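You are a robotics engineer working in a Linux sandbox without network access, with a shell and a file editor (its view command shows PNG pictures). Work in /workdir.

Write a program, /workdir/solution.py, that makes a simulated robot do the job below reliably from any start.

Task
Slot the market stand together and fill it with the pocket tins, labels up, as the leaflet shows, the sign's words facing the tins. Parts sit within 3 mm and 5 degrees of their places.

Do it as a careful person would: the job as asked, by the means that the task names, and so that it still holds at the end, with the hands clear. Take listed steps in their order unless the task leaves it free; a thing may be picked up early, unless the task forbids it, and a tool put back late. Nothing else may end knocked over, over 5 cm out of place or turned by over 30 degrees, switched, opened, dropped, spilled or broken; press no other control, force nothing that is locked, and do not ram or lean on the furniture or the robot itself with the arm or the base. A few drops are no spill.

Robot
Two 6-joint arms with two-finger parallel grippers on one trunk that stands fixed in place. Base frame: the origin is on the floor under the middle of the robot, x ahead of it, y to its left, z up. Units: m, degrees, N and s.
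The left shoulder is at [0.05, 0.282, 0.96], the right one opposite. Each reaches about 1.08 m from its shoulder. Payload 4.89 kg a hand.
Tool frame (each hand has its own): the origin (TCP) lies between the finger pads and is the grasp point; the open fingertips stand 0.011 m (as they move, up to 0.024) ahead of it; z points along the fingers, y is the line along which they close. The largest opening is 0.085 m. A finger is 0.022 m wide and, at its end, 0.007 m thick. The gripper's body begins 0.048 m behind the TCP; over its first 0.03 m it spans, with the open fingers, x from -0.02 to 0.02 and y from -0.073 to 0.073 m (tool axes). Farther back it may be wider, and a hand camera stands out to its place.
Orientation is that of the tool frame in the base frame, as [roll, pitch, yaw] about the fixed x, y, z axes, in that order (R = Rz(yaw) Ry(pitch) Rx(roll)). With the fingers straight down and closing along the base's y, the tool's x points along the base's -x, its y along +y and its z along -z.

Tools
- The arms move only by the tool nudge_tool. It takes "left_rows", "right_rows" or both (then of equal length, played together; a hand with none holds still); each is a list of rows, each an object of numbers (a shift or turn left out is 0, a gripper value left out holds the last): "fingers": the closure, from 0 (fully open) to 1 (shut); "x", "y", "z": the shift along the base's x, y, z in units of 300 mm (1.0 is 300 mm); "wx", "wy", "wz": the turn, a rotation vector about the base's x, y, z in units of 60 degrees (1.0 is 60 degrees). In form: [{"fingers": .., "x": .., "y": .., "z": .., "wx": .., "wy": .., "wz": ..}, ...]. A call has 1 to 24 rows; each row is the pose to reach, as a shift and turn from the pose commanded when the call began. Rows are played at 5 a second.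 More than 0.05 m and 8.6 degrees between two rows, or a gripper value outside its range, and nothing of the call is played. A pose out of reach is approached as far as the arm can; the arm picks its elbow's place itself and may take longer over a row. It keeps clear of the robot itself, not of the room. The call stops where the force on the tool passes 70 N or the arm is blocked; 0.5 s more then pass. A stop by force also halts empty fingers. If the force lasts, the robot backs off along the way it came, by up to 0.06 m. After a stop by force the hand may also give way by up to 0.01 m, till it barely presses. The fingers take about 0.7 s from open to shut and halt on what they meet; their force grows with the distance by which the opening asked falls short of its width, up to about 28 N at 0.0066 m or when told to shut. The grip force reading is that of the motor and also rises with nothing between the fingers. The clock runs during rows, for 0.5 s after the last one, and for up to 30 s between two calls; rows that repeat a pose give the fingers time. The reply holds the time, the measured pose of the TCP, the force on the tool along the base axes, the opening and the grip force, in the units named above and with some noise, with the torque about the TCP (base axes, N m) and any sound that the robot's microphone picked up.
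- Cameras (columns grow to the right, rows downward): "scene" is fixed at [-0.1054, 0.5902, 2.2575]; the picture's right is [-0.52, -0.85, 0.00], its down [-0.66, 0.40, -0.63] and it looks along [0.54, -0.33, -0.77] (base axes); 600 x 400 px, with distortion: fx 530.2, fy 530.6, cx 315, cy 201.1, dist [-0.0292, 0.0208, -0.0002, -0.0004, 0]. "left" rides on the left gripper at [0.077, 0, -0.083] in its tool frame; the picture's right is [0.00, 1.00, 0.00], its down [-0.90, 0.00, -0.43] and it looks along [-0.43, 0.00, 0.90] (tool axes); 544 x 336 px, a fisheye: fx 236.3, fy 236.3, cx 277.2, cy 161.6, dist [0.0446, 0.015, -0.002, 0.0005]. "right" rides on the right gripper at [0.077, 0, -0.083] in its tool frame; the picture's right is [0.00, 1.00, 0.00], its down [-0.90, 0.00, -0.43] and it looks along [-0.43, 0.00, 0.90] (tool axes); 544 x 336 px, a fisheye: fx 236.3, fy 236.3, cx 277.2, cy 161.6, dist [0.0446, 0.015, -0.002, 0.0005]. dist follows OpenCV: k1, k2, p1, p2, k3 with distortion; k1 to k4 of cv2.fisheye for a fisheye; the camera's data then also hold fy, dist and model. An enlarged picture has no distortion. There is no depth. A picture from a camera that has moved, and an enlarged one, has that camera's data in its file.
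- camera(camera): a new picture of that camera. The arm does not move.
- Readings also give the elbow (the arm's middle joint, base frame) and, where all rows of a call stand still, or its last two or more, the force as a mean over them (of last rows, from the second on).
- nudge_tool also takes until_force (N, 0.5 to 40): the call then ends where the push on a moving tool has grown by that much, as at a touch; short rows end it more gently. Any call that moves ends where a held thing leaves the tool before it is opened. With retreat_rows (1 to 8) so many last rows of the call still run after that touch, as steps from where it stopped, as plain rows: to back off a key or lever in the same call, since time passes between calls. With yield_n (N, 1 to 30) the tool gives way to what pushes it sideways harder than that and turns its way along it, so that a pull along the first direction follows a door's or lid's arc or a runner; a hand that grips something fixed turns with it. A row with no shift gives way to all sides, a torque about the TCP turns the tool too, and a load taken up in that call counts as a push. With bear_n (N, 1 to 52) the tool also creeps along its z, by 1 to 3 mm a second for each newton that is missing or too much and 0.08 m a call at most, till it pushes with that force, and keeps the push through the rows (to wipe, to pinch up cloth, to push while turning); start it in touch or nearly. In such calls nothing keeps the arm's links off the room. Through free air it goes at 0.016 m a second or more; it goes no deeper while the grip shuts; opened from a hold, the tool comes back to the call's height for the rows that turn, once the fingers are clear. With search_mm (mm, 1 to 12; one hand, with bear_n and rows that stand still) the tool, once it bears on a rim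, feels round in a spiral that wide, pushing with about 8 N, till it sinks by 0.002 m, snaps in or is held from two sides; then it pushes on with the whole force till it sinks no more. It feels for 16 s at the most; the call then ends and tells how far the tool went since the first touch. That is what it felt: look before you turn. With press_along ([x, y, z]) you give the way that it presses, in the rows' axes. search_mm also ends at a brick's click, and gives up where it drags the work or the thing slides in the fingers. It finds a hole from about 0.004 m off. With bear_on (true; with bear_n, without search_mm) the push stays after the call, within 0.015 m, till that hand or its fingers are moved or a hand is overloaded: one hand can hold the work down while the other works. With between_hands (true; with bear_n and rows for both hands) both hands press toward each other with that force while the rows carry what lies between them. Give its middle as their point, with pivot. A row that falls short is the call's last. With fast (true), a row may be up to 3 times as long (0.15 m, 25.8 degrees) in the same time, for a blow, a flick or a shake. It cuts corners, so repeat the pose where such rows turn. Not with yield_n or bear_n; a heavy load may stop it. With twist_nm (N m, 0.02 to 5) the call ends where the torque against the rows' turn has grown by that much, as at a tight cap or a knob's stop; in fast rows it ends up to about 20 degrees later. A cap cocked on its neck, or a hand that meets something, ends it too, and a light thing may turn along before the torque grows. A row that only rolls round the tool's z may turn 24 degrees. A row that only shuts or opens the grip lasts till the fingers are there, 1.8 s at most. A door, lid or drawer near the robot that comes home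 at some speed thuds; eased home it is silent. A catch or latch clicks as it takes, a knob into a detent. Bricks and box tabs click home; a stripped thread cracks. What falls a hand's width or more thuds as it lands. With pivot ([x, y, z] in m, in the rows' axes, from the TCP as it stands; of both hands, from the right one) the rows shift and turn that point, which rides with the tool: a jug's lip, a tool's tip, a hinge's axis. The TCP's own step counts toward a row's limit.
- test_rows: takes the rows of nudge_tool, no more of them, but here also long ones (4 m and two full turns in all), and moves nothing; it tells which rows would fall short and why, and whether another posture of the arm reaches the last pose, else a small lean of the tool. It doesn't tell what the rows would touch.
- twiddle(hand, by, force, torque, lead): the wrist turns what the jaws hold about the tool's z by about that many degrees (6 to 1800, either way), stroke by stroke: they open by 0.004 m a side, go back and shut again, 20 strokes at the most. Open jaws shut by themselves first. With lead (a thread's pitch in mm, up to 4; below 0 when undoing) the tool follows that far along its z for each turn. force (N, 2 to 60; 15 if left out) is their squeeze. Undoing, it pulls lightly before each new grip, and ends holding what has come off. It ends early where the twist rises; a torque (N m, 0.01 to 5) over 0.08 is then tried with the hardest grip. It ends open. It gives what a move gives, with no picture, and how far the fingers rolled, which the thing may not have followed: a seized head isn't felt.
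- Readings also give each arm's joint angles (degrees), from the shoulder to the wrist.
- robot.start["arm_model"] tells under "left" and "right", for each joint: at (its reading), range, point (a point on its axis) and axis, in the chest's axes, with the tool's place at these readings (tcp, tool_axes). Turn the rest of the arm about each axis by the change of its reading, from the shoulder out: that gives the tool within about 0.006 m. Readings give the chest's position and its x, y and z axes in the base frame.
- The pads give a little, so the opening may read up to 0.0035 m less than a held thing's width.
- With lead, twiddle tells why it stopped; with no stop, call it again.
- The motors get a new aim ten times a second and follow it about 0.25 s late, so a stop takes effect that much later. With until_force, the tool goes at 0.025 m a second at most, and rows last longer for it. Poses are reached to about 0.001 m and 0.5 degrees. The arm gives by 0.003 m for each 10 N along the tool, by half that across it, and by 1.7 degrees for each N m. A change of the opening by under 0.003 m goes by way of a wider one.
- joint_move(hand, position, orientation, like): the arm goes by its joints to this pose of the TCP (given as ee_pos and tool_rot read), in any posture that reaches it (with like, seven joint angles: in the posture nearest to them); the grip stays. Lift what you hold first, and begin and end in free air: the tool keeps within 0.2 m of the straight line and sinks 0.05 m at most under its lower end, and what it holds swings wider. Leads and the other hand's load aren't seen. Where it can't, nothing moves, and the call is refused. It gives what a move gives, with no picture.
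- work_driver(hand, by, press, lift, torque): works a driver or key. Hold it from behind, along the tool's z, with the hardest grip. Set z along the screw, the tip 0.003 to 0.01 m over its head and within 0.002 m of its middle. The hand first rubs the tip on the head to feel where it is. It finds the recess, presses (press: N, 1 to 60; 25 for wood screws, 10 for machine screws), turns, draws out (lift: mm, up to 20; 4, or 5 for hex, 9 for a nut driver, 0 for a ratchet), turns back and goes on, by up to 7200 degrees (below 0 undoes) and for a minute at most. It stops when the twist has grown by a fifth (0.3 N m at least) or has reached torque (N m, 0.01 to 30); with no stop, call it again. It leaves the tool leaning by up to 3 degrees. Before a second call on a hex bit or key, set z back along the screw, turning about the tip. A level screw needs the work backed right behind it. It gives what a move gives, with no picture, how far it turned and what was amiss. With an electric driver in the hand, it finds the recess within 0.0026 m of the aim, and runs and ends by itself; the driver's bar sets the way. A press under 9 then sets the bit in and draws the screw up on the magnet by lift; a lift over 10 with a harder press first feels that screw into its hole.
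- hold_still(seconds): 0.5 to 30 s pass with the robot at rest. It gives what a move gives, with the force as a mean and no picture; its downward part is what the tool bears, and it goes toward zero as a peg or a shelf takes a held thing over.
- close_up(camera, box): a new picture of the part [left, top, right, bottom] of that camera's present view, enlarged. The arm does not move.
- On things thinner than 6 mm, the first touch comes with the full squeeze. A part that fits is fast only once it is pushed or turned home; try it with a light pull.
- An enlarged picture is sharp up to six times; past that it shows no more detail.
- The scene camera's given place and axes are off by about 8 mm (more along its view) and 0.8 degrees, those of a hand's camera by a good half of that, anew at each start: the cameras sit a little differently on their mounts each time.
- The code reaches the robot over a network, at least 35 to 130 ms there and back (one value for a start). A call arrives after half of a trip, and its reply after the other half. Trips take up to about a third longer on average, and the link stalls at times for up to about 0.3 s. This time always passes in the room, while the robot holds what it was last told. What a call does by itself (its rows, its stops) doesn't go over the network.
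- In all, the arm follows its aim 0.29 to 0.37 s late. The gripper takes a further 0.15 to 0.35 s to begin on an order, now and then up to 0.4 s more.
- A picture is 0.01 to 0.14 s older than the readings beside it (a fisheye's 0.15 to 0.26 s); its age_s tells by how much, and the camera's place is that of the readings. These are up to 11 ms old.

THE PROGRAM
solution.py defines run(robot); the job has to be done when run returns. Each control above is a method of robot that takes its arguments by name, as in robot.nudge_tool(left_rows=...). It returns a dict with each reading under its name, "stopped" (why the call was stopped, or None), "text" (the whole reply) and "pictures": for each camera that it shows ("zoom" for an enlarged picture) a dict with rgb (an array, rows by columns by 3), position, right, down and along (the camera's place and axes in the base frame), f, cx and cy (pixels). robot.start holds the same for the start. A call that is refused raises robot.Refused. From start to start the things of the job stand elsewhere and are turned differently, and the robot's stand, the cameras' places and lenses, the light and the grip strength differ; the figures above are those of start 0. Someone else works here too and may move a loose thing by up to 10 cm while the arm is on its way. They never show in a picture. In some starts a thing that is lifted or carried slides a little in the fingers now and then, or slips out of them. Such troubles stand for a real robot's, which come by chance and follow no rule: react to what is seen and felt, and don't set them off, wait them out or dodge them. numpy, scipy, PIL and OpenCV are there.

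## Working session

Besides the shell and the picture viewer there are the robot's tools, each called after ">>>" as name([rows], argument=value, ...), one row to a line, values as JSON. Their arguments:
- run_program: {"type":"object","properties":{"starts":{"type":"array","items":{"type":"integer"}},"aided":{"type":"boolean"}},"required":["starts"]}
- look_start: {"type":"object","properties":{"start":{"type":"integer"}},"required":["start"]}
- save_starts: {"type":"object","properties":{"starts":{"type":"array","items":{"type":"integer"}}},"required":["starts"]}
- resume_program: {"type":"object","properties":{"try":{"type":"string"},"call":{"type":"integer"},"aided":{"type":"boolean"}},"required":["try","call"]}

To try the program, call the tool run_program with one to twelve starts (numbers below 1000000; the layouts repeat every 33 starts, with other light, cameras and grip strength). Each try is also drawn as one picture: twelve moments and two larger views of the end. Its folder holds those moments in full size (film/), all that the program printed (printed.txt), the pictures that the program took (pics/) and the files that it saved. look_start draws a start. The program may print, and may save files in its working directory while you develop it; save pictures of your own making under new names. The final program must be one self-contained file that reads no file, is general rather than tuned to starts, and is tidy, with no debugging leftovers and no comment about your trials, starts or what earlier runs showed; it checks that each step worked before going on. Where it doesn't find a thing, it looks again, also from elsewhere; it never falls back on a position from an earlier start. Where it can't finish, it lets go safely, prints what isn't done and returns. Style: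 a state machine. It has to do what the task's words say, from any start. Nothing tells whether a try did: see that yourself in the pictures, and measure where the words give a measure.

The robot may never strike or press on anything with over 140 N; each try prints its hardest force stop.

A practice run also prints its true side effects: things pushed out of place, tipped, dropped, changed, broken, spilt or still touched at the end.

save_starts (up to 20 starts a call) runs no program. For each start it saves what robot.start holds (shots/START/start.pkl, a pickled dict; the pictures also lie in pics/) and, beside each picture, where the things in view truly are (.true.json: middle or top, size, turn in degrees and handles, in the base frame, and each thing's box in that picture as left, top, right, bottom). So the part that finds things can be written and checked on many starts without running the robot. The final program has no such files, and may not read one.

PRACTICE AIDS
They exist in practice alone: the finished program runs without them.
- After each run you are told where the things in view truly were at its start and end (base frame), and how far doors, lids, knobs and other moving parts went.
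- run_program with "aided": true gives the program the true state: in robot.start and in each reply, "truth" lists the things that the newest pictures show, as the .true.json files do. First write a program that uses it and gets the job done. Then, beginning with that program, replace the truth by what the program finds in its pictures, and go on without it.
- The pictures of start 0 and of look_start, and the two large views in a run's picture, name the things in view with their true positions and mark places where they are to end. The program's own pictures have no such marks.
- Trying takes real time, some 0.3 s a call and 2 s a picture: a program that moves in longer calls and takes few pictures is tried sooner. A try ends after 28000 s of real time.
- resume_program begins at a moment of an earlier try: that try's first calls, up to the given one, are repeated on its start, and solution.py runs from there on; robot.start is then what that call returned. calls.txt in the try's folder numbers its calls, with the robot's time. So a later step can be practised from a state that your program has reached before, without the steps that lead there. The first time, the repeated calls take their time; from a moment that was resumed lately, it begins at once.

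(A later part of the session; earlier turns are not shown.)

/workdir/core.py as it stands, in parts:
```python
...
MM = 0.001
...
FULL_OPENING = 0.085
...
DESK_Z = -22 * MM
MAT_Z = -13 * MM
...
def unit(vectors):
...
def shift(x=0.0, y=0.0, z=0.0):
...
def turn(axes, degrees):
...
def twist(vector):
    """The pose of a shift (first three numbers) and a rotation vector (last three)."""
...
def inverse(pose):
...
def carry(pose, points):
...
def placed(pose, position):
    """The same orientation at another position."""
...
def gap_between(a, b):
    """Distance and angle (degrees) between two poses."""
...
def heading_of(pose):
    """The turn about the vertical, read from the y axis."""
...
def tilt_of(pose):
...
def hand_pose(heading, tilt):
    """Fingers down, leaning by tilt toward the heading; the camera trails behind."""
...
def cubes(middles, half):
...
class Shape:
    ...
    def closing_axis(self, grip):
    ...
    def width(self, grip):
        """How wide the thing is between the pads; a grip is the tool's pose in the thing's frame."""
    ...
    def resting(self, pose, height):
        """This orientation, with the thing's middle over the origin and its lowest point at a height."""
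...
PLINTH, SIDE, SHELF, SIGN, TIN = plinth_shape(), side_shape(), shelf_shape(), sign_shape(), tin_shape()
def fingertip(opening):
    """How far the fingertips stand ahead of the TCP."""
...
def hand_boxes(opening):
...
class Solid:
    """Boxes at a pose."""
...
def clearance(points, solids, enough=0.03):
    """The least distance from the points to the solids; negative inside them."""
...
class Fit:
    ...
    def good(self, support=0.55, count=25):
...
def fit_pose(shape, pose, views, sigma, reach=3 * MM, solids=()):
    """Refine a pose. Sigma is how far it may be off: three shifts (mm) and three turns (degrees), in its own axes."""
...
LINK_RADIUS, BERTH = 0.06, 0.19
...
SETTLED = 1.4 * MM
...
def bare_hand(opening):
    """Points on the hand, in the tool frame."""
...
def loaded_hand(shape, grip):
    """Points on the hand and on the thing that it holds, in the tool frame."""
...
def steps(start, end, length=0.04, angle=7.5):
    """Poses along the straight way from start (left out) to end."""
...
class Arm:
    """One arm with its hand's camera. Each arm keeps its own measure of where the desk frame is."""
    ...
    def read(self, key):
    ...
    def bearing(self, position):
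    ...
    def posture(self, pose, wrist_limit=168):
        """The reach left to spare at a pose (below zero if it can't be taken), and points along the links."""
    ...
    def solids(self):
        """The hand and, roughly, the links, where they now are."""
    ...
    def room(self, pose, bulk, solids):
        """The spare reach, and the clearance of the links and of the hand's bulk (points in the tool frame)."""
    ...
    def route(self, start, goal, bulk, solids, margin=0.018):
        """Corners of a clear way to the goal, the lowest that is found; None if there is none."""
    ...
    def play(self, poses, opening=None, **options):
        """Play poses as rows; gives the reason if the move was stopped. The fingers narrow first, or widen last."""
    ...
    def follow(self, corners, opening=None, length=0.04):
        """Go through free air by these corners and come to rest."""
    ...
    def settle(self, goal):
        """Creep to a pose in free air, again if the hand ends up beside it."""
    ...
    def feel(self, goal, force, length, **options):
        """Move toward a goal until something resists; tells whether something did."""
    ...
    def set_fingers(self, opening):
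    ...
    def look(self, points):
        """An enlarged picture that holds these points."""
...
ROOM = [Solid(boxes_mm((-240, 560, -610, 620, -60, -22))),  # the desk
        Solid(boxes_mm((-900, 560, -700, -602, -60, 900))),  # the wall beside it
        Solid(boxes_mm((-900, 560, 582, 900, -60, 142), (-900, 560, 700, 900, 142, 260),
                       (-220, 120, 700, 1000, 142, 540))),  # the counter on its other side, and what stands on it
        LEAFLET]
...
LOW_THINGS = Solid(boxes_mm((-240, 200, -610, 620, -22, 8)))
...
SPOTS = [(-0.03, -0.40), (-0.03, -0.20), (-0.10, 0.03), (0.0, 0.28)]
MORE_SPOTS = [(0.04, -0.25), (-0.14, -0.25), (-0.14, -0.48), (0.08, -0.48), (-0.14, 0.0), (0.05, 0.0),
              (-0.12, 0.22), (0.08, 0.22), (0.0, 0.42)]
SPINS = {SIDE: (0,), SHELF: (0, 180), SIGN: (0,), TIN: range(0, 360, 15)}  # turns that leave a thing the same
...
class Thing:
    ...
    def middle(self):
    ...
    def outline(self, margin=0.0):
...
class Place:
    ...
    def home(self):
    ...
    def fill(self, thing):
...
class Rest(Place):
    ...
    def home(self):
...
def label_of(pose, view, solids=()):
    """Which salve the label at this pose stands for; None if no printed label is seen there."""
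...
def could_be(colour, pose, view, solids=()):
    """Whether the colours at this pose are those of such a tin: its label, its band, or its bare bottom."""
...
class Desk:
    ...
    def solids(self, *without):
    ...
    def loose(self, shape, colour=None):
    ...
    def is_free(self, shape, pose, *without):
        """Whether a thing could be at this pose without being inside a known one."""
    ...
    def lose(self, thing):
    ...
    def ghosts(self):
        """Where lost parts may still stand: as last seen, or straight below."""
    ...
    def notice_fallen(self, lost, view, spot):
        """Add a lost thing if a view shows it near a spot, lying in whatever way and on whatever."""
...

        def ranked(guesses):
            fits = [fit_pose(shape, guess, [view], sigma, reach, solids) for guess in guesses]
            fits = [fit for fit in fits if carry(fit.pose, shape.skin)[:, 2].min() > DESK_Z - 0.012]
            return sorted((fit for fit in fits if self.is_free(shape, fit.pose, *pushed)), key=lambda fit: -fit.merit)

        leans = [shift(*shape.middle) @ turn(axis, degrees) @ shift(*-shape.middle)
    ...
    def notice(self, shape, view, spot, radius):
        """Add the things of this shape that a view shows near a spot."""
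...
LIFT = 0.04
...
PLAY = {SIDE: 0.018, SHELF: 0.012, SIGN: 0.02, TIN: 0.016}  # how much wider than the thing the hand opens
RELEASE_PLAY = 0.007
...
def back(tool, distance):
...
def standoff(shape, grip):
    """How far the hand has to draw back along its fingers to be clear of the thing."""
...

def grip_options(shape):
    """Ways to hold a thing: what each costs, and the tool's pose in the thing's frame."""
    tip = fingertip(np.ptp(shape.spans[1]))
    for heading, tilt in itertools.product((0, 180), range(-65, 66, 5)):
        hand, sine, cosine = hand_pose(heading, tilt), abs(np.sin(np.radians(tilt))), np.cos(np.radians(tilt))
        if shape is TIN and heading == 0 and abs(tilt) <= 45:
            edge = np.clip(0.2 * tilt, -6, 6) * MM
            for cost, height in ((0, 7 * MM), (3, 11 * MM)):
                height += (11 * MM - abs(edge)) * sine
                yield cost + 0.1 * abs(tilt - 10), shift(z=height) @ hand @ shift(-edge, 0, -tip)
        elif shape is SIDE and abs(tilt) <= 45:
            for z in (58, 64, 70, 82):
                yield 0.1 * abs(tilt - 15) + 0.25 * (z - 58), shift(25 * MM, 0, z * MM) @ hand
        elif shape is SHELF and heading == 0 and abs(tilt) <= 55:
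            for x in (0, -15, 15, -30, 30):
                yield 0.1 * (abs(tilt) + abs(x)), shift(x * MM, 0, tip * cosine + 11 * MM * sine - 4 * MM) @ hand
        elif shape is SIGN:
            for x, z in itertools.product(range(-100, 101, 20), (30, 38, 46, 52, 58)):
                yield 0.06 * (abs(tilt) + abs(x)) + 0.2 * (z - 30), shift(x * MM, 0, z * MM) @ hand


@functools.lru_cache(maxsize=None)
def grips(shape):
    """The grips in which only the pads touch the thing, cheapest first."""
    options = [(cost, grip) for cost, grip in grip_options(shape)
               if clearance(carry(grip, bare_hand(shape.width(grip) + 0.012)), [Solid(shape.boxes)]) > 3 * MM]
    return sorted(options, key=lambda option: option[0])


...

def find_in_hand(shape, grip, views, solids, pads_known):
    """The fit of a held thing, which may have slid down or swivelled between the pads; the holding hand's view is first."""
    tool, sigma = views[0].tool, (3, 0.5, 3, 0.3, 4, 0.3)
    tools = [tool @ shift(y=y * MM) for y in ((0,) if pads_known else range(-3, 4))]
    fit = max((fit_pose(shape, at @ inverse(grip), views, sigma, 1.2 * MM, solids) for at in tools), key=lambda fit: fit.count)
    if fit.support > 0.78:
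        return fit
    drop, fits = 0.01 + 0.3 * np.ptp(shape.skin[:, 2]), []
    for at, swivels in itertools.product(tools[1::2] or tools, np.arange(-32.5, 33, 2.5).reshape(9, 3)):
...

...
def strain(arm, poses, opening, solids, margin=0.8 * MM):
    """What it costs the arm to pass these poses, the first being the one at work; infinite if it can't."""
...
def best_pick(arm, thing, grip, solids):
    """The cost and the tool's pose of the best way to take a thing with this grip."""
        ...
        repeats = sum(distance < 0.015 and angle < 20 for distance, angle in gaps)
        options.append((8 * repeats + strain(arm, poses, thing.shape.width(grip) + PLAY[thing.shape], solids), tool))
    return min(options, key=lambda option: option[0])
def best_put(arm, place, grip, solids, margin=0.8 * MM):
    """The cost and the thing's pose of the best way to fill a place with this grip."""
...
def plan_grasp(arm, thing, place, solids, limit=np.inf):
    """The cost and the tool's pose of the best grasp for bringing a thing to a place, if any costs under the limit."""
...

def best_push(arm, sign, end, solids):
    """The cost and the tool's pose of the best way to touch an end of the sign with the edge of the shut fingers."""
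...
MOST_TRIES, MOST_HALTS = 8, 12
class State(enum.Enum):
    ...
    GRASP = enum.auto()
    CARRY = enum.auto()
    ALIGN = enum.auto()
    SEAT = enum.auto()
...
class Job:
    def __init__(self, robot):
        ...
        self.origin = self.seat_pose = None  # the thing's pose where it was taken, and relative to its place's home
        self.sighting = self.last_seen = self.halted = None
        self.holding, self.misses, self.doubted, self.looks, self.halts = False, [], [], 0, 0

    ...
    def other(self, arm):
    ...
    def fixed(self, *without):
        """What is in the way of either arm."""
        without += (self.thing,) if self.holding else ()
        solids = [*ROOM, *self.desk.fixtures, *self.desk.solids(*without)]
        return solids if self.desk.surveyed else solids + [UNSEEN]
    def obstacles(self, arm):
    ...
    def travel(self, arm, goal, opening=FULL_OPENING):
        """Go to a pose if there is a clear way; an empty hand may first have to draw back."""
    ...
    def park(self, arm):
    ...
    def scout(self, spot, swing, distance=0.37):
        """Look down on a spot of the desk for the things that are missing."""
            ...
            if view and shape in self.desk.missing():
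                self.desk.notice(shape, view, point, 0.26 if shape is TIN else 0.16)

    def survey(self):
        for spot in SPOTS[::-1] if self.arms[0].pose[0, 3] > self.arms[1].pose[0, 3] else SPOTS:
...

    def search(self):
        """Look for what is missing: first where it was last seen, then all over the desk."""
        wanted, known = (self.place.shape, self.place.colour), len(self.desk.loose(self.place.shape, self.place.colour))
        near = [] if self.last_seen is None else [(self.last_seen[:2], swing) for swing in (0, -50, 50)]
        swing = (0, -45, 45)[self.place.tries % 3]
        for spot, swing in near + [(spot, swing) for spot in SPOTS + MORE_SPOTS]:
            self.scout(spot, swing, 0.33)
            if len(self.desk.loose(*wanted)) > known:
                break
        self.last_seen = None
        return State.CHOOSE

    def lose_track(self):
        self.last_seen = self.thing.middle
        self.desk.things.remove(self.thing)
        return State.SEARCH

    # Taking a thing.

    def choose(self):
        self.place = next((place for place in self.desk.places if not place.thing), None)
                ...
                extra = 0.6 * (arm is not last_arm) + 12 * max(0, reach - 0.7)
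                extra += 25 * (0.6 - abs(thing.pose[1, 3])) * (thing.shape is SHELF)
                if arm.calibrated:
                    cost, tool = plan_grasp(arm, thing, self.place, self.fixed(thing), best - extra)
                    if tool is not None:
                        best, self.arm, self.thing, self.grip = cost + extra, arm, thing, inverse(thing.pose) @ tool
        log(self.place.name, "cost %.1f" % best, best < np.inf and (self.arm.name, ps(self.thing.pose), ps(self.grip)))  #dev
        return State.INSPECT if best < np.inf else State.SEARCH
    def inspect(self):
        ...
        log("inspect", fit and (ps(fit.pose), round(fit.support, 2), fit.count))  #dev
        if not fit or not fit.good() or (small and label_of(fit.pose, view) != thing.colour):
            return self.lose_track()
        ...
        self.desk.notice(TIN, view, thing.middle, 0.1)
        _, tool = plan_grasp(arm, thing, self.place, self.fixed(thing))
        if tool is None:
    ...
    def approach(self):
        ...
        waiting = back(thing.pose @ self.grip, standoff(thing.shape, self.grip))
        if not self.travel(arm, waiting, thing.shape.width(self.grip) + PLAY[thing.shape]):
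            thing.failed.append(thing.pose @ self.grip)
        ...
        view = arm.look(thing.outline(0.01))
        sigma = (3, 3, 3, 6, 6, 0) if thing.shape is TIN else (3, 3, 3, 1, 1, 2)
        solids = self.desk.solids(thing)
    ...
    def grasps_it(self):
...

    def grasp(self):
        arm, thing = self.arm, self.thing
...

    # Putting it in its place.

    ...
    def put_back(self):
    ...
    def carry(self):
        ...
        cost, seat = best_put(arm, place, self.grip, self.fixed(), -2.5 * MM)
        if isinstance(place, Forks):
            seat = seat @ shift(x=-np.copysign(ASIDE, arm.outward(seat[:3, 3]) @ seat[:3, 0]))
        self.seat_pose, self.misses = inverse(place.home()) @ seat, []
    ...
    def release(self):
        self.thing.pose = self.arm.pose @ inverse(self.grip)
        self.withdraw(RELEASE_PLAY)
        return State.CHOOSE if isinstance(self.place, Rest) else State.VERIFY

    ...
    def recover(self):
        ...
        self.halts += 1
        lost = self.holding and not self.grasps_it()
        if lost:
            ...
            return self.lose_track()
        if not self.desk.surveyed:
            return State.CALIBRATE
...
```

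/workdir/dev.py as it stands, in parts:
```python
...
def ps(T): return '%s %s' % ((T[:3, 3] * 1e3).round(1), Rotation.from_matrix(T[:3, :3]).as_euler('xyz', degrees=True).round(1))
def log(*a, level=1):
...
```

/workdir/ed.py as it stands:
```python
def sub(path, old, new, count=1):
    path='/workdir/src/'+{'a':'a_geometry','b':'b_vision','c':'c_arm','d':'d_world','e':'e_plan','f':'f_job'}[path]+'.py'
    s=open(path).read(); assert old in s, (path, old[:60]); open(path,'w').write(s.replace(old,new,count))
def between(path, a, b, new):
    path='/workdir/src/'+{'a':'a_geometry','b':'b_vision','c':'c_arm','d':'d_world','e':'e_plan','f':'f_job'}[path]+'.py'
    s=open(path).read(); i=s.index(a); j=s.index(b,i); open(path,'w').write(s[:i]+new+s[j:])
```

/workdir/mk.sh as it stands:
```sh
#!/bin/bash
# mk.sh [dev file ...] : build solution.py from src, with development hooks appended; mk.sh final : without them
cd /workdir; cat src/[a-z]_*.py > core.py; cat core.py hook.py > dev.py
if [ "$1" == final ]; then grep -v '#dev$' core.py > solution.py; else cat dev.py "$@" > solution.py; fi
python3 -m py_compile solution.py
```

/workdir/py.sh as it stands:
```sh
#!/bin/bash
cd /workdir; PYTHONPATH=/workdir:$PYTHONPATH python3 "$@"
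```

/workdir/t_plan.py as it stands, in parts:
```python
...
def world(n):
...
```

View /workdir/pics/m.png

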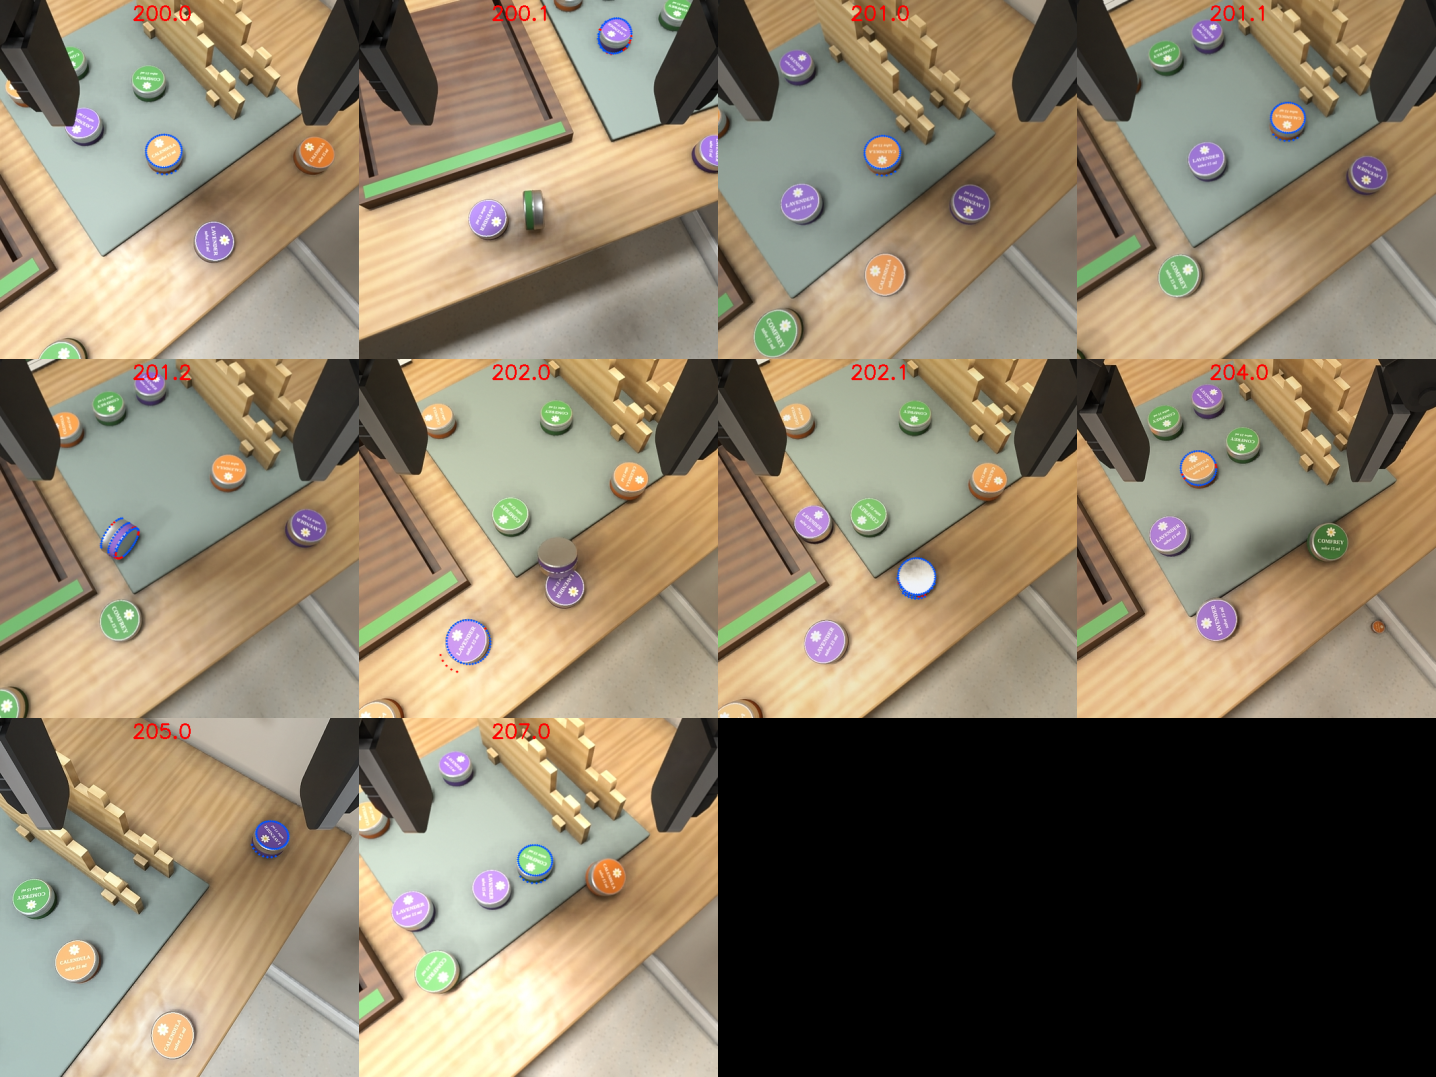

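```bash
cd /workdir && cat > _e.py <<'EOF'
from ed import *
sub('d','''        def ranked(guesses):
            fits = [fit_pose(shape, guess, [view], sigma, reach, solids) for guess in guesses]
            fits = [fit for fit in fits if carry(fit.pose, shape.skin)[:, 2].min() > DESK_Z - 0.012]
            return sorted((fit for fit in fits if self.is_free(shape, fit.pose, *pushed)), key=lambda fit: -fit.merit)
''','''        def plausible(pose):
            eye = view.camera[:3, 3]
            sight = unit(carry(pose, shape.middle) - eye)
            twin = any(np.linalg.norm(np.cross(t.middle - eye, sight)) < 0.016 for t in self.things if t.shape.round)
            sunk = carry(pose, shape.skin)[:, 2].min() < DESK_Z - 0.012
            return not sunk and not (twin and shape.round) and self.is_free(shape, pose, *pushed)

        def ranked(guesses):
            fits = [fit_pose(shape, guess, [view], sigma, reach, solids) for guess in guesses]
            return sorted((fit for fit in fits if plausible(fit.pose)), key=lambda fit: -fit.merit)
''')
# ---- planning
sub('e','''def grip_options(shape):
    """Ways to hold a thing: what each costs, and the tool's pose in the thing's frame."""
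''','''def open_width(shape, grip):
    return min(shape.width(grip) + PLAY[shape], FULL_OPENING)


def pinch(x, heading, tilt, width, height):
    """A grip from above on something that lies flat, with the lowest corner of the fingertips at this height."""
    lean = np.radians(abs(tilt))
    return shift(x * MM, 0, (height + 11 * np.sin(lean)) * MM) @ hand_pose(heading, tilt) @ shift(z=-fingertip(width * MM))


def fallen_options(shape):
    """Ways to pick up a thing that has fallen over, from which it has to be passed to the other hand."""
    for heading, tilt, face in itertools.product((0, 180), (0, -12, 12, -25, 25), (1, -1)):
        cost, over = 0.3 * abs(tilt), turn("x", -90 * face)
        if shape is SIDE:
            yield cost, shift(0, -face * 4.5 * MM, 38.5 * MM) @ over @ pinch(-13, heading, tilt, 77, 1.2)
        elif shape is SIGN:
            for x in (0, -20, 20, -40, 40):
                yield cost + 0.1 * abs(x), shift(0, -face * 3 * MM, 31 * MM) @ over @ pinch(x, heading, tilt, 62, 1)
        elif shape is SHELF and face > 0 and heading == 0:
            for x in (-30, 30, -15, 15, 0):
                yield cost, shift(z=11 * MM) @ turn("x", 180) @ pinch(x, 0, tilt, 52, 1.5)
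        elif shape is TIN and face > 0:
            yield cost, shift(0, -20 * MM, 9.5 * MM) @ over @ pinch(0, heading, tilt, 19, 14)
            if heading == 0:
                yield cost, shift(z=19 * MM) @ turn("x", 180) @ pinch(0, 0, tilt, 40, 6)


def grip_options(shape):
    """Ways to hold a thing: what each costs, and the tool's pose in the thing's frame."""
''')
sub('e','''            for z in (58, 64, 70, 82):
                yield 0.1 * abs(tilt - 15) + 0.25 * (z - 58), shift(25 * MM, 0, z * MM) @ hand
''','''            for x, z in itertools.product((25, 45), (58, 64, 70, 82)):
                yield 0.1 * abs(tilt - 15) + 0.25 * (z - 58) + 0.5 * (x - 25), shift(x * MM, 0, z * MM) @ hand
''')
sub('e','''11 * MM * sine - 4 * MM) @ hand
''','''11 * MM * sine - 4 * MM) @ hand
                if abs(tilt) <= 25:  # for a shelf that has no room under it
                    yield 8 + 0.1 * (abs(tilt) + abs(x)), pinch(x, 0, tilt, 52, 1.5)
''')
between('e','def grips(shape):','def find_in_hand','''def grips(shape, options=grip_options):
    """The grips in which only the pads touch the thing, cheapest first."""
    clear = [(cost, grip) for cost, grip in options(shape) if clearance(
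        carry(grip, bare_hand(min(shape.width(grip) + 0.012, FULL_OPENING))), [Solid(shape.boxes)]) > 3 * MM]
    return sorted(clear, key=lambda option: option[0])


def centred(shape, grip, pad_offset):
    """A grip once the fingers have shut: they centre the thing, and close along one of its axes."""
    if shape.round and shape.closing_axis(grip) != 2:
        grip = turn("z", -heading_of(grip)) @ grip
    axis = shape.closing_axis(grip)
    line, closing = np.eye(3)[axis], grip[:3, 1] * np.sign(grip[axis, 1])
    position = grip[:3, 3] + line * (shape.spans[axis].mean() - grip[axis, 3])
    return placed(twist(np.r_[0, 0, 0, np.cross(closing, line)]) @ grip, position) @ shift(y=-pad_offset)


''')
sub('e','strain(arm, poses, thing.shape.width(grip) + PLAY[thing.shape], solids)','strain(arm, poses, open_width(thing.shape, grip), solids)')
sub('e','''def best_push(''','''def meetings(giver, taker, place, held, solids):
    """Ways to pass a thing to the hand that will place it, best first: cost, the thing's pose and the taker's grip."""
    shape, takes = place.shape, []
    hand = [Solid(hand_boxes(open_width(shape, held)), back(held, way)) for way in (0, 0.025)]
    for cost, grip in grips(shape):
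        bulk = bare_hand(open_width(shape, grip))
        free = [take for take in (turn("z", spin) @ grip for spin in SPINS[shape])
                if all(clearance(carry(back(take, way), bulk), hand) > 6 * MM for way in (0, 0.025, 0.05))]
        if free and len(takes) < 8:
            cost += best_put(taker, place, grip, solids)[0]
            takes += [(cost, take) for take in free[::max(1, len(free) // 2)] if cost < np.inf]
    options, across = [], unit(taker.base - giver.base)
    for (cost, take), roll, x, z in itertools.product(takes, range(0, 360, 20), (0.72, 0.62, 0.52), (0.2, 0.28)):
        upright = Rotation.align_vectors([across], [held[:3, 2] - take[:3, 2]])[0].as_rotvec()
        pose = twist(np.r_[0, 0, 0, np.radians(roll) * across]) @ twist(np.r_[0, 0, 0, upright])
        pose = inverse(giver.desk) @ placed(pose, (x, 0, giver.desk[2, 3] + z) - pose[:3, :3] @ take[:3, 3])
        for arm, grip in ((giver, held), (taker, take)):
            if cost < np.inf:
                tool = pose @ grip
                cost += strain(arm, [tool, back(tool, standoff(shape, grip))], FULL_OPENING, solids, 0.02)
        if cost < np.inf:  # over the desk and low, in case the thing falls
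            options.append((cost + 10 * (z - x + 0.5) + 3 * (1 + (pose @ take)[2, 2]), pose, take))
    return sorted(options, key=lambda option: option[0])


def plan_rescue(giver, taker, thing, place, solids):
    """The cost and the tool's pose of the best grasp on a fallen thing from which it can be passed on."""
    picks = [(cost + more, tool, grip) for cost, grip in grips(thing.shape, fallen_options)
             for more, tool in [best_pick(giver, thing, grip, solids)] if more < np.inf]
    best = np.inf, None
    for cost, tool, grip in sorted(picks, key=lambda pick: pick[0])[:4]:
        for more, _, _ in meetings(giver, taker, place, grip, solids)[:1]:
            best = min(best, (cost + more, tool), key=lambda option: option[0])
    return best


def best_push(''')
# ---- job
sub('f','''    CARRY = enum.auto()
''','''    OFFER = enum.auto()
    TAKE_OVER = enum.auto()
    CARRY = enum.auto()
''')
sub('f','''        self.sighting = self.last_seen = self.halted = None
''','''        self.take = None  # the other hand's grip, where the thing has to change hands
        self.sighting = self.halted = None
''')
sub('f','solids = [*ROOM, *self.desk.fixtures, *self.desk.solids(*without)]','solids = [*ROOM, *self.desk.fixtures, *self.desk.ghosts(), *self.desk.solids(*without)]')
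sub('f','''                self.desk.notice(shape, view, point, 0.26 if shape is TIN else 0.16)
''','''                self.desk.notice(shape, view, point, 0.26 if shape is TIN else 0.16)
        return view
''')
between('f','    def search(self):','    # Taking a thing.','''    def search(self):
        """Look for what is missing: first where it was last seen, then all over the desk."""
        wanted = self.place.shape, self.place.colour
        known = len(self.desk.loose(*wanted))
        lost = next((thing for thing in self.desk.lost[::-1] if (thing.shape, thing.colour) == wanted), None)
        swings = np.roll((-50, 0, 50), -self.place.tries)
        near = [(lost.middle[:2], swing) for swing in swings] if lost else []
        for spot, swing in near + [(spot, swings[0]) for spot in SPOTS + MORE_SPOTS]:
            view = self.scout(spot, swing, 0.33 if self.place.shape is TIN else 0.38)
            if view and lost in self.desk.lost and (lost.shape is TIN or np.linalg.norm(lost.middle[:2] - spot) < 0.2):
                self.desk.notice_fallen(lost, view, np.array([*spot, MAT_Z]))
            if len(self.desk.loose(*wanted)) > known:
                break
        return State.CHOOSE

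    def lose_track(self):
        self.desk.lose(self.thing)
        return State.SEARCH

''')
sub('f','''    def choose(self):''','''    def plan(self, arm, thing, limit=np.inf):
        """The cost and the tool's pose of the best grasp, from which the thing may have to change hands."""
        cost, tool = plan_grasp(arm, thing, self.place, self.fixed(thing), limit)
        if tool is None and tilt_of(thing.pose) > 30 and self.other(arm).calibrated:
            cost, tool = plan_rescue(arm, self.other(arm), thing, self.place, self.fixed(thing))
            cost += 20
        return cost, tool

    def choose(self):''')
sub('f','''(thing.shape is SHELF)
                if arm.calibrated:
                    cost, tool = plan_grasp(arm, thing, self.place, self.fixed(thing), best - extra)
                    if tool is not None:
''','''(thing.shape is SHELF)
                extra -= 100 * thing.astray  # it may lie in the way of the others
                if arm.calibrated:
                    cost, tool = self.plan(arm, thing, best - extra)
                    if tool is not None and cost + extra < best:
''')
sub('f','(small and label_of(fit.pose, view) != thing.colour)','(small and not could_be(thing.colour, fit.pose, view))')
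sub('f','_, tool = plan_grasp(arm, thing, self.place, self.fixed(thing))','_, tool = self.plan(arm, thing)')
sub('f','thing.shape.width(self.grip) + PLAY[thing.shape]):','open_width(thing.shape, self.grip)):')
sub('f','else (3, 3, 3, 1, 1, 2)','else (3, 3, 3, 3, 3, 3) if thing.astray else (3, 3, 3, 1, 1, 2)')
between('f','    def grasp(self):','    # Putting it in its place.','''    def close_on(self, arm, pose, grip):
        """Feel the way to a grip on the thing at this pose, and shut; gives the grip that the hand then has, if any."""
        shape, pad_offset = self.thing.shape, arm.pad_offset or 0
        tool = pose @ grip @ shift(y=-pad_offset)
        arm.settle(back(tool, 0.03))
        stopped = arm.feel(tool, 6, 0.004)
        log("grasp", stopped, ps(inverse(tool) @ arm.pose), arm.force)  #dev
        miss = gap_between(arm.pose, tool)[0]
        if not stopped and miss > SETTLED:
            arm.settle(tool)
        if not stopped or miss < 3 * MM:
            arm.set_fingers(0)
            log("closed", arm.opening * 1e3, arm.read("grip_force"), arm.force)  #dev
            if abs(arm.opening - shape.width(grip)) < 3.5 * MM:
                return centred(shape, inverse(pose) @ arm.pose, pad_offset)
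        self.withdraw(arm, grip, PLAY[shape])
        return None

    def withdraw(self, arm, grip, play):
        self.holding &= arm is not self.arm
        arm.set_fingers(self.thing.shape.width(grip) + play)
        arm.follow([back(arm.target, standoff(self.thing.shape, grip))], length=0.015)

    def grasp(self):
        arm, thing = self.arm, self.thing
        grip = self.close_on(arm, thing.pose, self.grip)
        if grip is None:
            thing.failed.append(thing.pose @ self.grip)
            return self.lose_track()
        self.grip, self.origin, self.holding, self.looks = grip, arm.pose @ inverse(grip), True, 0
        arm.follow([shift(z=LIFT) @ arm.target], length=0.008)
        log("lifted", arm.opening * 1e3, arm.force)  #dev
        return State.CARRY

    # Passing a thing that had fallen over to the other hand.

    def refit_swivel(self):
        """Find how far the thing has swivelled between the pads; gives the angle."""
        arm, thing = self.arm, self.thing
        thing.pose = arm.pose @ inverse(self.grip)
        view, tip = arm.look(thing.outline(0.03)), shift(z=fingertip(arm.opening) - 4 * MM)
        guesses = [arm.pose @ tip @ turn("y", swivel) @ inverse(self.grip @ tip) for swivel in range(-60, 61, 3)]
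        fit = max((fit_pose(thing.shape, guess, [view], (2, 2, 2, 2, 2, 2), 3 * MM) for guess in guesses),
                  key=lambda fit: fit.merit)
        log("swivel", ps(inverse(thing.pose) @ fit.pose), "%.2f" % fit.support, fit.count)  #dev
        if thing.shape.round or not fit.good(0.65):
            return 0
        angle = gap_between(fit.pose, thing.pose)[1]
        thing.pose, self.grip = fit.pose, inverse(fit.pose) @ arm.pose
        return angle

    def offer(self):
        giver, taker = self.arm, self.other(self.arm)
        for attempt in range(3):
            if not self.grasps_it():
                return State.RECOVER
            if self.refit_swivel() < 3 and attempt:
                return State.TAKE_OVER
            options = meetings(giver, taker, self.place, self.grip, self.fixed())
            reached = (take for _, pose, take in options[:12] if self.travel(giver, pose @ self.grip))
            self.take = next(reached, None)
            log("offer", len(options), self.take is not None and (ps(giver.pose), ps(self.take)))  #dev
            if self.take is None:
                break
        return self.put_back()

    def take_over(self):
        giver, taker, thing, held = self.arm, self.other(self.arm), self.thing, self.grip
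        waiting = back(thing.pose @ self.take, standoff(thing.shape, self.take))
        if not self.travel(taker, waiting, open_width(thing.shape, self.take)):
            return self.put_back()
        view = taker.look(thing.outline(0.01))
        fit = fit_pose(thing.shape, thing.pose, [view], (2, 2, 2, 1, 1, 1), 3.5 * MM, giver.solids[:1])
        log("take over", ps(inverse(thing.pose) @ fit.pose), "%.2f" % fit.support, fit.count)  #dev
        grip = self.close_on(taker, fit.pose if fit.good() else thing.pose, self.take)
        if grip is None:
            return State.CARRY
        self.arm, self.grip, self.origin, self.looks = taker, grip, thing.first_pose, 0
        self.withdraw(giver, held, PLAY[thing.shape])
        thing.pose = taker.pose @ inverse(grip)
        return State.CARRY

''')
sub('f','''        if isinstance(place, Forks):
            seat = seat @''','''        if cost == np.inf and tilt_of(self.origin) > 30 and not isinstance(place, Rest) and self.looks < 3:
            self.looks += 1
            return State.OFFER
        if isinstance(place, Forks):
            seat = seat @''')
sub('f','''        self.withdraw(RELEASE_PLAY)
        return State.CHOOSE if''','''        self.withdraw(self.arm, self.grip, RELEASE_PLAY)
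        return State.CHOOSE if''')
sub('f','self.withdraw(RELEASE_PLAY)','self.withdraw(self.arm, self.grip, RELEASE_PLAY)')
between('f','        lost = self.holding and not self.grasps_it()','        if not self.desk.surveyed:','''        if self.holding and not self.grasps_it():
            self.thing.pose, self.holding = self.arm.pose @ inverse(self.grip), False
            self.arm.play(steps(self.arm.target, back(self.arm.target, standoff(self.thing.shape, self.grip)), 0.015))
            return self.lose_track()
        if self.halts > MOST_HALTS:
            return State.FINISH
        if arm:
            arm.play(steps(arm.target, shift(z=0.03) @ arm.target, 0.01))
''')
EOF
python3 _e.py && ./mk.sh && cat > t_meet.py <<'EOF'
from t_plan import *
for n in map(int,sys.argv[1:]):
  for shape,roll,at in ((SIDE,90,(-0.02,-0.3)),(SIDE,-90,(-0.1,-0.5)),(SHELF,180,(-0.18,0.25)),(TIN,180,(-0.18,0.25)),(TIN,90,(-0.18,0.15)),(SIGN,90,(-0.02,0.22)),(SIGN,-90,(-0.02,0.22))):
    f,job=world(n); D=job.desk
    for place in D.places:
        if place.shape is shape: break
        t=D.loose(place.shape,place.colour)[0]; t.pose=place.home(); place.fill(t)
    thing=D.loose(shape,place.colour)[0]
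    thing.pose=shift(*at,0)@shape.resting(turn('xz',[roll,10]),DESK_Z if at[0]<-.09 else MAT_Z+(.021 if shape is SIDE else .009 if shape is SIGN else 0)); thing.astray=True
    t=time.time(); s=job.choose()
    line='%d %s %d %s %.1fs '%(n,shape.name,roll,s.name,time.time()-t)
    if s is State.INSPECT and job.thing is thing:
        a=job.arm; m=meetings(a,job.other(a),place,job.grip,job.fixed(thing)); line+='%s meetings %d'%(a.name,len(m))
        if m:
            c,pose,take=m[0]; bulk=loaded_hand(shape,job.grip)
            rs=[bool(a.route(shift(z=LIFT)@thing.pose@job.grip,p@job.grip,bulk,job.fixed(thing)+job.other(a).solids+[LOW_THINGS])) for _,p,_ in m[:4]]
            line+=' cost %.1f at %s take %s giver z %s taker z %s routes %s'%(c,((a.desk@pose@take)[:3,3]*1e3).round(),ps(take),(a.desk@pose@job.grip)[:3,2].round(1),(a.desk@pose@take)[:3,2].round(1),rs)
    elif s is State.INSPECT: line+='other thing'
    print(re.sub(' +',' ',line))
EOF
sed -i '1a import re' t_meet.py; ./py.sh t_meet.py 0 8
```

```text
0 side 90 INSPECT 3.2s right meetings 3 cost 16.5 at [520. 0. 962.] take [25. 0. 82.] [180. 25. 180.] giver z [0.6 0.6 0.5] taker z [ 0.6 -0.6 0.5] routes [True, True, False]
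0 side -90 INSPECT 0.2s other thing
0 shelf 180 INSPECT 4.5s other thing
0 tin 180 INSPECT 11.0s left meetings 0
0 tin 90 INSPECT 9.5s left meetings 0
0 sign 90 INSPECT 69.1s left meetings 259 cost 21.8 at [720. 0. 962.] take [40. 0. 30.] [180. -20. 180.] giver z [ 0.2 -0.7 -0.7] taker z [ 0.2 0.7 -0.7] routes [True, True, True, True]
0 sign -90 INSPECT 64.2s left meetings 33 cost 21.9 at [720. 0. 962.] take [40. 0. 30.] [180. 25. -0.] giver z [ 0. -0.7 -0.7] taker z [ 0. 0.7 -0.7] routes [True, True, True, True]
8 side 90 INSPECT 2.5s right meetings 7 cost 16.5 at [520. 0. 962.] take [25. 0. 82.] [180. 25. 180.] giver z [0.6 0.6 0.5] taker z [ 0.6 -0.6 0.5] routes [True, False, True, False]
8 side -90 INSPECT 0.2s other thing
8 shelf 180 INSPECT 4.3s other thing
8 tin 180 INSPECT 10.8s left meetings 0
8 tin 90 INSPECT 9.3s left meetings 0
8 sign 90 INSPECT 69.1s left meetings 268 cost 33.8 at [720. -0. 962.] take [40. 0. 30.] [180. -25. 180.] giver z [ 0.2 -0.7 -0.7] taker z [ 0.2 0.7 -0.7] routes [True, True, True, True]
8 sign -90 INSPECT 57.4s left meetings 30 cost 34.6 at [720. 0. 962.] take [40. 0. 30.] [180. 25. -0.] giver z [-0.1 -0.7 -0.7] taker z [-0.1 0.7 -0.7] routes [True, True, True, True]
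```

```bash
cd /workdir && cat > _e.py <<'EOF'
from ed import *
between('e','def meetings(','def best_push(','''def takes(taker, place, held, solids):
    """The grips, with their costs, that keep clear of the hand that holds the thing and can put it in its place."""
    shape = place.shape
    hand = [Solid(hand_boxes(open_width(shape, held)), back(held, way)) for way in (0, 0.025)]
    for cost, grip in grips(shape):
        bulk = bare_hand(open_width(shape, grip))
        free = [take for take in (turn("z", spin) @ grip for spin in SPINS[shape])
                if all(clearance(carry(back(take, way), bulk), hand) > 6 * MM for way in (0, 0.025, 0.05))]
        more = best_put(taker, place, grip, solids)[0] if free else np.inf
        yield from ((cost + more, take) for take in free[::max(1, len(free) // 2)] if more < np.inf)


def meetings(giver, taker, place, held, solids):
    """Ways to pass a thing to the hand that will place it, best first: cost, the thing's pose and the taker's grip."""
    shape, options = place.shape, []
    choice = [(cost, take, back(take, standoff(shape, take)))
              for cost, take in itertools.islice(takes(taker, place, held, solids), 10)]
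    leans = [(0, 0), *itertools.product(range(0, 360, 30), (25, 50, 75, 95))]
    for lean, roll, x, z in itertools.product(leans, range(0, 360, 30), (0.72, 0.6), (0.2, 0.28)):
        tool = inverse(giver.desk) @ placed(hand_pose(*lean) @ turn("z", roll), (x, 0, giver.desk[2, 3] + z))
        pose = tool @ inverse(held)
        for cost, take, waiting in choice if giver.posture(tool, 150)[0] > 0.02 else ():
            if all(taker.posture(pose @ grip, 150)[0] > 0.02 for grip in (take, waiting)):
                rising = 2 + tool[2, 2] + (pose @ take)[2, 2]
                options.append((cost + 20 * (0.5 + z - x) + 4 * rising, pose, take, waiting))  # low over the desk is safest
    for cost, pose, take, waiting in sorted(options, key=lambda option: option[0]):
        links = Solid(cubes(giver.posture(pose @ held)[1], LINK_RADIUS + 0.02))
        hand, bulk = Solid(hand_boxes(FULL_OPENING), pose @ held), bare_hand(FULL_OPENING)
        if (giver.room(pose @ held, loaded_hand(shape, held), solids)[1] > 0.025
                and all(taker.room(pose @ grip, bulk, [*solids, links, giver.berth])[1] > 0.015
                        and clearance(taker.posture(pose @ grip)[1], [hand], 0.1) > LINK_RADIUS + 0.02
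                        for grip in (take, waiting))):
            yield cost, pose, take


def plan_rescue(giver, taker, thing, place, solids):
    """The cost and the tool's pose of the best grasp on a fallen thing from which it can be passed on."""
    picks = [(cost + more, tool, grip) for cost, grip in grips(thing.shape, fallen_options)
             for more, tool in [best_pick(giver, thing, grip, solids)] if more < np.inf]
    for cost, tool, grip in sorted(picks, key=lambda pick: pick[0])[:6]:
        for more, _, _ in meetings(giver, taker, place, grip, solids):
            return cost + more, tool
    return np.inf, None


''')
sub('f','''            options = meetings(giver, taker, self.place, self.grip, self.fixed())
            reached = (take for _, pose, take in options[:12] if self.travel(giver, pose @ self.grip))
''','''            options = itertools.islice(meetings(giver, taker, self.place, self.grip, self.fixed()), 8 * self.looks - 8, 60)
            reached = (take for _, pose, take in options if self.travel(giver, pose @ self.grip))
''')
sub('f','log("offer", len(options), ','log("offer", ')
EOF
python3 _e.py && ./mk.sh && sed -i 's/m=meetings(a,job.other(a),place,job.grip,job.fixed(thing));/m=list(itertools.islice(meetings(a,job.other(a),place,job.grip,job.fixed(thing)),6)); line+=ps(job.grip);/; s/(SIDE,-90,(-0.1,-0.5)),(SHELF,180,(-0.18,0.25))/(SIDE,-90,(-0.02,-0.3)),(SHELF,180,(-0.19,0.25))/; s/turn(.xz.,\[roll,10\])/turn("xz",[roll,90 if shape is SHELF else 10])/' t_meet.py; ./py.sh t_meet.py 0 8
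```

```text
0 side 90 INSPECT 3.6s [-13. 10.7 38.5] [ -90. 0. -180.]right meetings 6 cost 15.3 at [693. 61. 954.] take [45. 0. 70.] [180. 15. 180.] giver z [ 0.7 0.4 -0.6] taker z [-0.4 -0.5 -0.7] routes [True, True, True, True]
0 side -90 INSPECT 1.5s [-13. -10.7 38.5] [ 90. 0. 180.]right meetings 6 cost 15.3 at [784. -4. 979.] take [45. 0. 70.] [180. 15. 180.] giver z [ 0.4 0.7 -0.6] taker z [-0.1 -0.7 -0.7] routes [True, True, True, True]
0 shelf 180 INSPECT 2.8s [ 30. 0. -11.] [ 0. 0. -0.]left meetings 6 cost 8.2 at [722. -33. 939.] take [ 0. 0. 16.5] [180. 0. -0.] giver z [ 0.5 -0.9 0.1] taker z [-0.5 0.9 -0.1] routes [True, True, True, True]
0 tin 180 INSPECT 3.6s [ 0. 0. -9.4] [ 0. 0. -150.]left meetings 6 cost 7.0 at [740. -35. 967.] take [-0. -1.9 30.9] [180. 10. -90.] giver z [ 0.5 -0.9 0.1] taker z [-0.5 0.8 -0.3] routes [True, True, True, True]
0 tin 90 INSPECT 1.9s [-0. 7.9 31.6] [180. 35. 90.]left meetings 0
0 sign 90 INSPECT 8.6s [-0. 16.3 31. ] [ -90. 0. -180.]left meetings 6 cost 22.1 at [763. -4. 966.] take [40. 0. 30.] [180. -25. 180.] giver z [ 0.4 -0.7 -0.6] taker z [-0.2 0.6 -0.8] routes [True, True, True, True]
0 sign -90 INSPECT 7.3s [ -0. -16.3 31. ] [ 90. 0. 180.]left meetings 6 cost 22.3 at [685. -25. 966.] take [40. 0. 30.] [180. 20. -0.] giver z [-0. -0.8 -0.6] taker z [-0.2 0.6 -0.8] routes [True, True, True, True]
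8 side 90 INSPECT 1.0s [-13. 10.7 38.5] [ -90. 0. -180.]right meetings 6 cost 17.7 at [693. 61. 954.] take [45. 0. 70.] [180. 15. 180.] giver z [ 0.7 0.4 -0.6] taker z [-0.4 -0.5 -0.7] routes [True, True, True, True]
8 side -90 INSPECT 1.1s [-13. -10.7 38.5] [ 90. 0. 180.]right meetings 6 cost 17.7 at [784. -4. 979.] take [45. 0. 70.] [180. 15. 180.] giver z [ 0.4 0.7 -0.6] taker z [-0.1 -0.7 -0.7] routes [True, True, True, True]
8 shelf 180 INSPECT 0.2s other thing
8 tin 180 INSPECT 3.4s [ 0. 0. -9.4] [ 0. 0. -150.]left meetings 6 cost 7.0 at [740. -35. 967.] take [-0. -1.9 30.9] [180. 10. -90.] giver z [ 0.5 -0.9 0.1] taker z [-0.5 0.8 -0.3] routes [True, True, True, True]
8 tin 90 INSPECT 1.9s [-3. 11.2 30.6] [180. 45. 105.]left meetings 0
8 sign 90 INSPECT 12.5s [-0. 16.3 31. ] [ -90. 0. -180.]left meetings 6 cost 34.4 at [738. -39. 966.] take [40. 0. 30.] [180. 25. -0.] giver z [-0.4 -0.7 -0.6] taker z [ 0.4 0.5 -0.8] routes [True, True, True, True]
8 sign -90 INSPECT 12.7s [ -0. -16.3 31. ] [ 90. 0. 180.]left meetings 6 cost 34.4 at [685. -25. 966.] take [40. 0. 30.] [180. 25. -0.] giver z [-0. -0.8 -0.6] taker z [-0.1 0.6 -0.8] routes [True, True, True, True]
```

```bash
cd /workdir && cat exp5.py && cat > exp9.py <<'EOF'
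# drop things in mid-carry, once for each of some places
DROPS = {}
places_on0 = places_on
def places_on(plinth):
    return [p for p in places_on0(plinth) if p.shape is not TIN or p.name.endswith('1') and p.colour != 'lavender']
Job.review = lambda self: State.FINISH
carry0, play0 = Job.carry, Arm.play
ARMED = []
def carry_(job):
    if not DROPS:
        DROPS['rng'] = rng = np.random.default_rng(int(abs(job.robot.start['left_ee_pos'][0]) * 1e6) + SEED)
        for group in WHICH: DROPS[rng.choice(group)] = True
    rng, arm, thing = DROPS['rng'], job.arm, job.thing
    if DROPS.pop(job.place.name, None):
        job.park(job.other(arm))
        if thing.shape is TIN and rng.random() < 0.8:
            at = np.array([-0.03, np.copysign(0.22, thing.pose[1, 3]), 0.05]) * (1, 1, 1); at[1] = -0.24
            for tilt in (-95, -85, -75, -65):
                goal = next((g for h in (0.05, 0.08, 0.11) for g in (placed(hand_pose(arm.bearing(at) + s, tilt), [*at[:2], h]) for s in (90, -90, 135, -135, 180)) if arm.room(g, job.bulk(arm), job.obstacles(arm))[1] > 0.008), None)
                if goal is not None and job.travel(arm, goal): break
            ARMED.append((job, 0)); arm.follow([arm.target] * 2)
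        ARMED.append((job, 0.25 + 0.75 * rng.random()))
    return carry0(job)
def play_(arm, poses, opening=None, **k):
    if ARMED and ARMED[0][0].arm is arm and not k:
        job, share = ARMED.pop(); n = max(3, int(share * len(poses))); poses = ([poses[0]] * 3 + poses)[:n + 3]
        play0(arm, poses, job.thing.shape.width(job.grip) + 0.03); play0(arm, [poses[-1]] * 3, 0)
        log('DROP', job.place.name, ps(arm.pose @ inverse(job.grip)), level=0)
        return 'the held thing left the tool'
    return play0(arm, poses, opening, **k)
Job.carry, Arm.play = carry_, play_
SEED = 0
WHICH = [['left side', 'right side'], ['lowest shelf', 'middle shelf', 'top shelf'], ['calendula tin 1'], ['comfrey tin 1'], ['sign']]
EOF
./mk.sh exp9.py
```

```text
_init = Job.__init__
def _new(self, robot):
    _init(self, robot); self.desk.places = [p for p in self.desk.places if p.shape is not TIN]
Job.__init__ = _new
```

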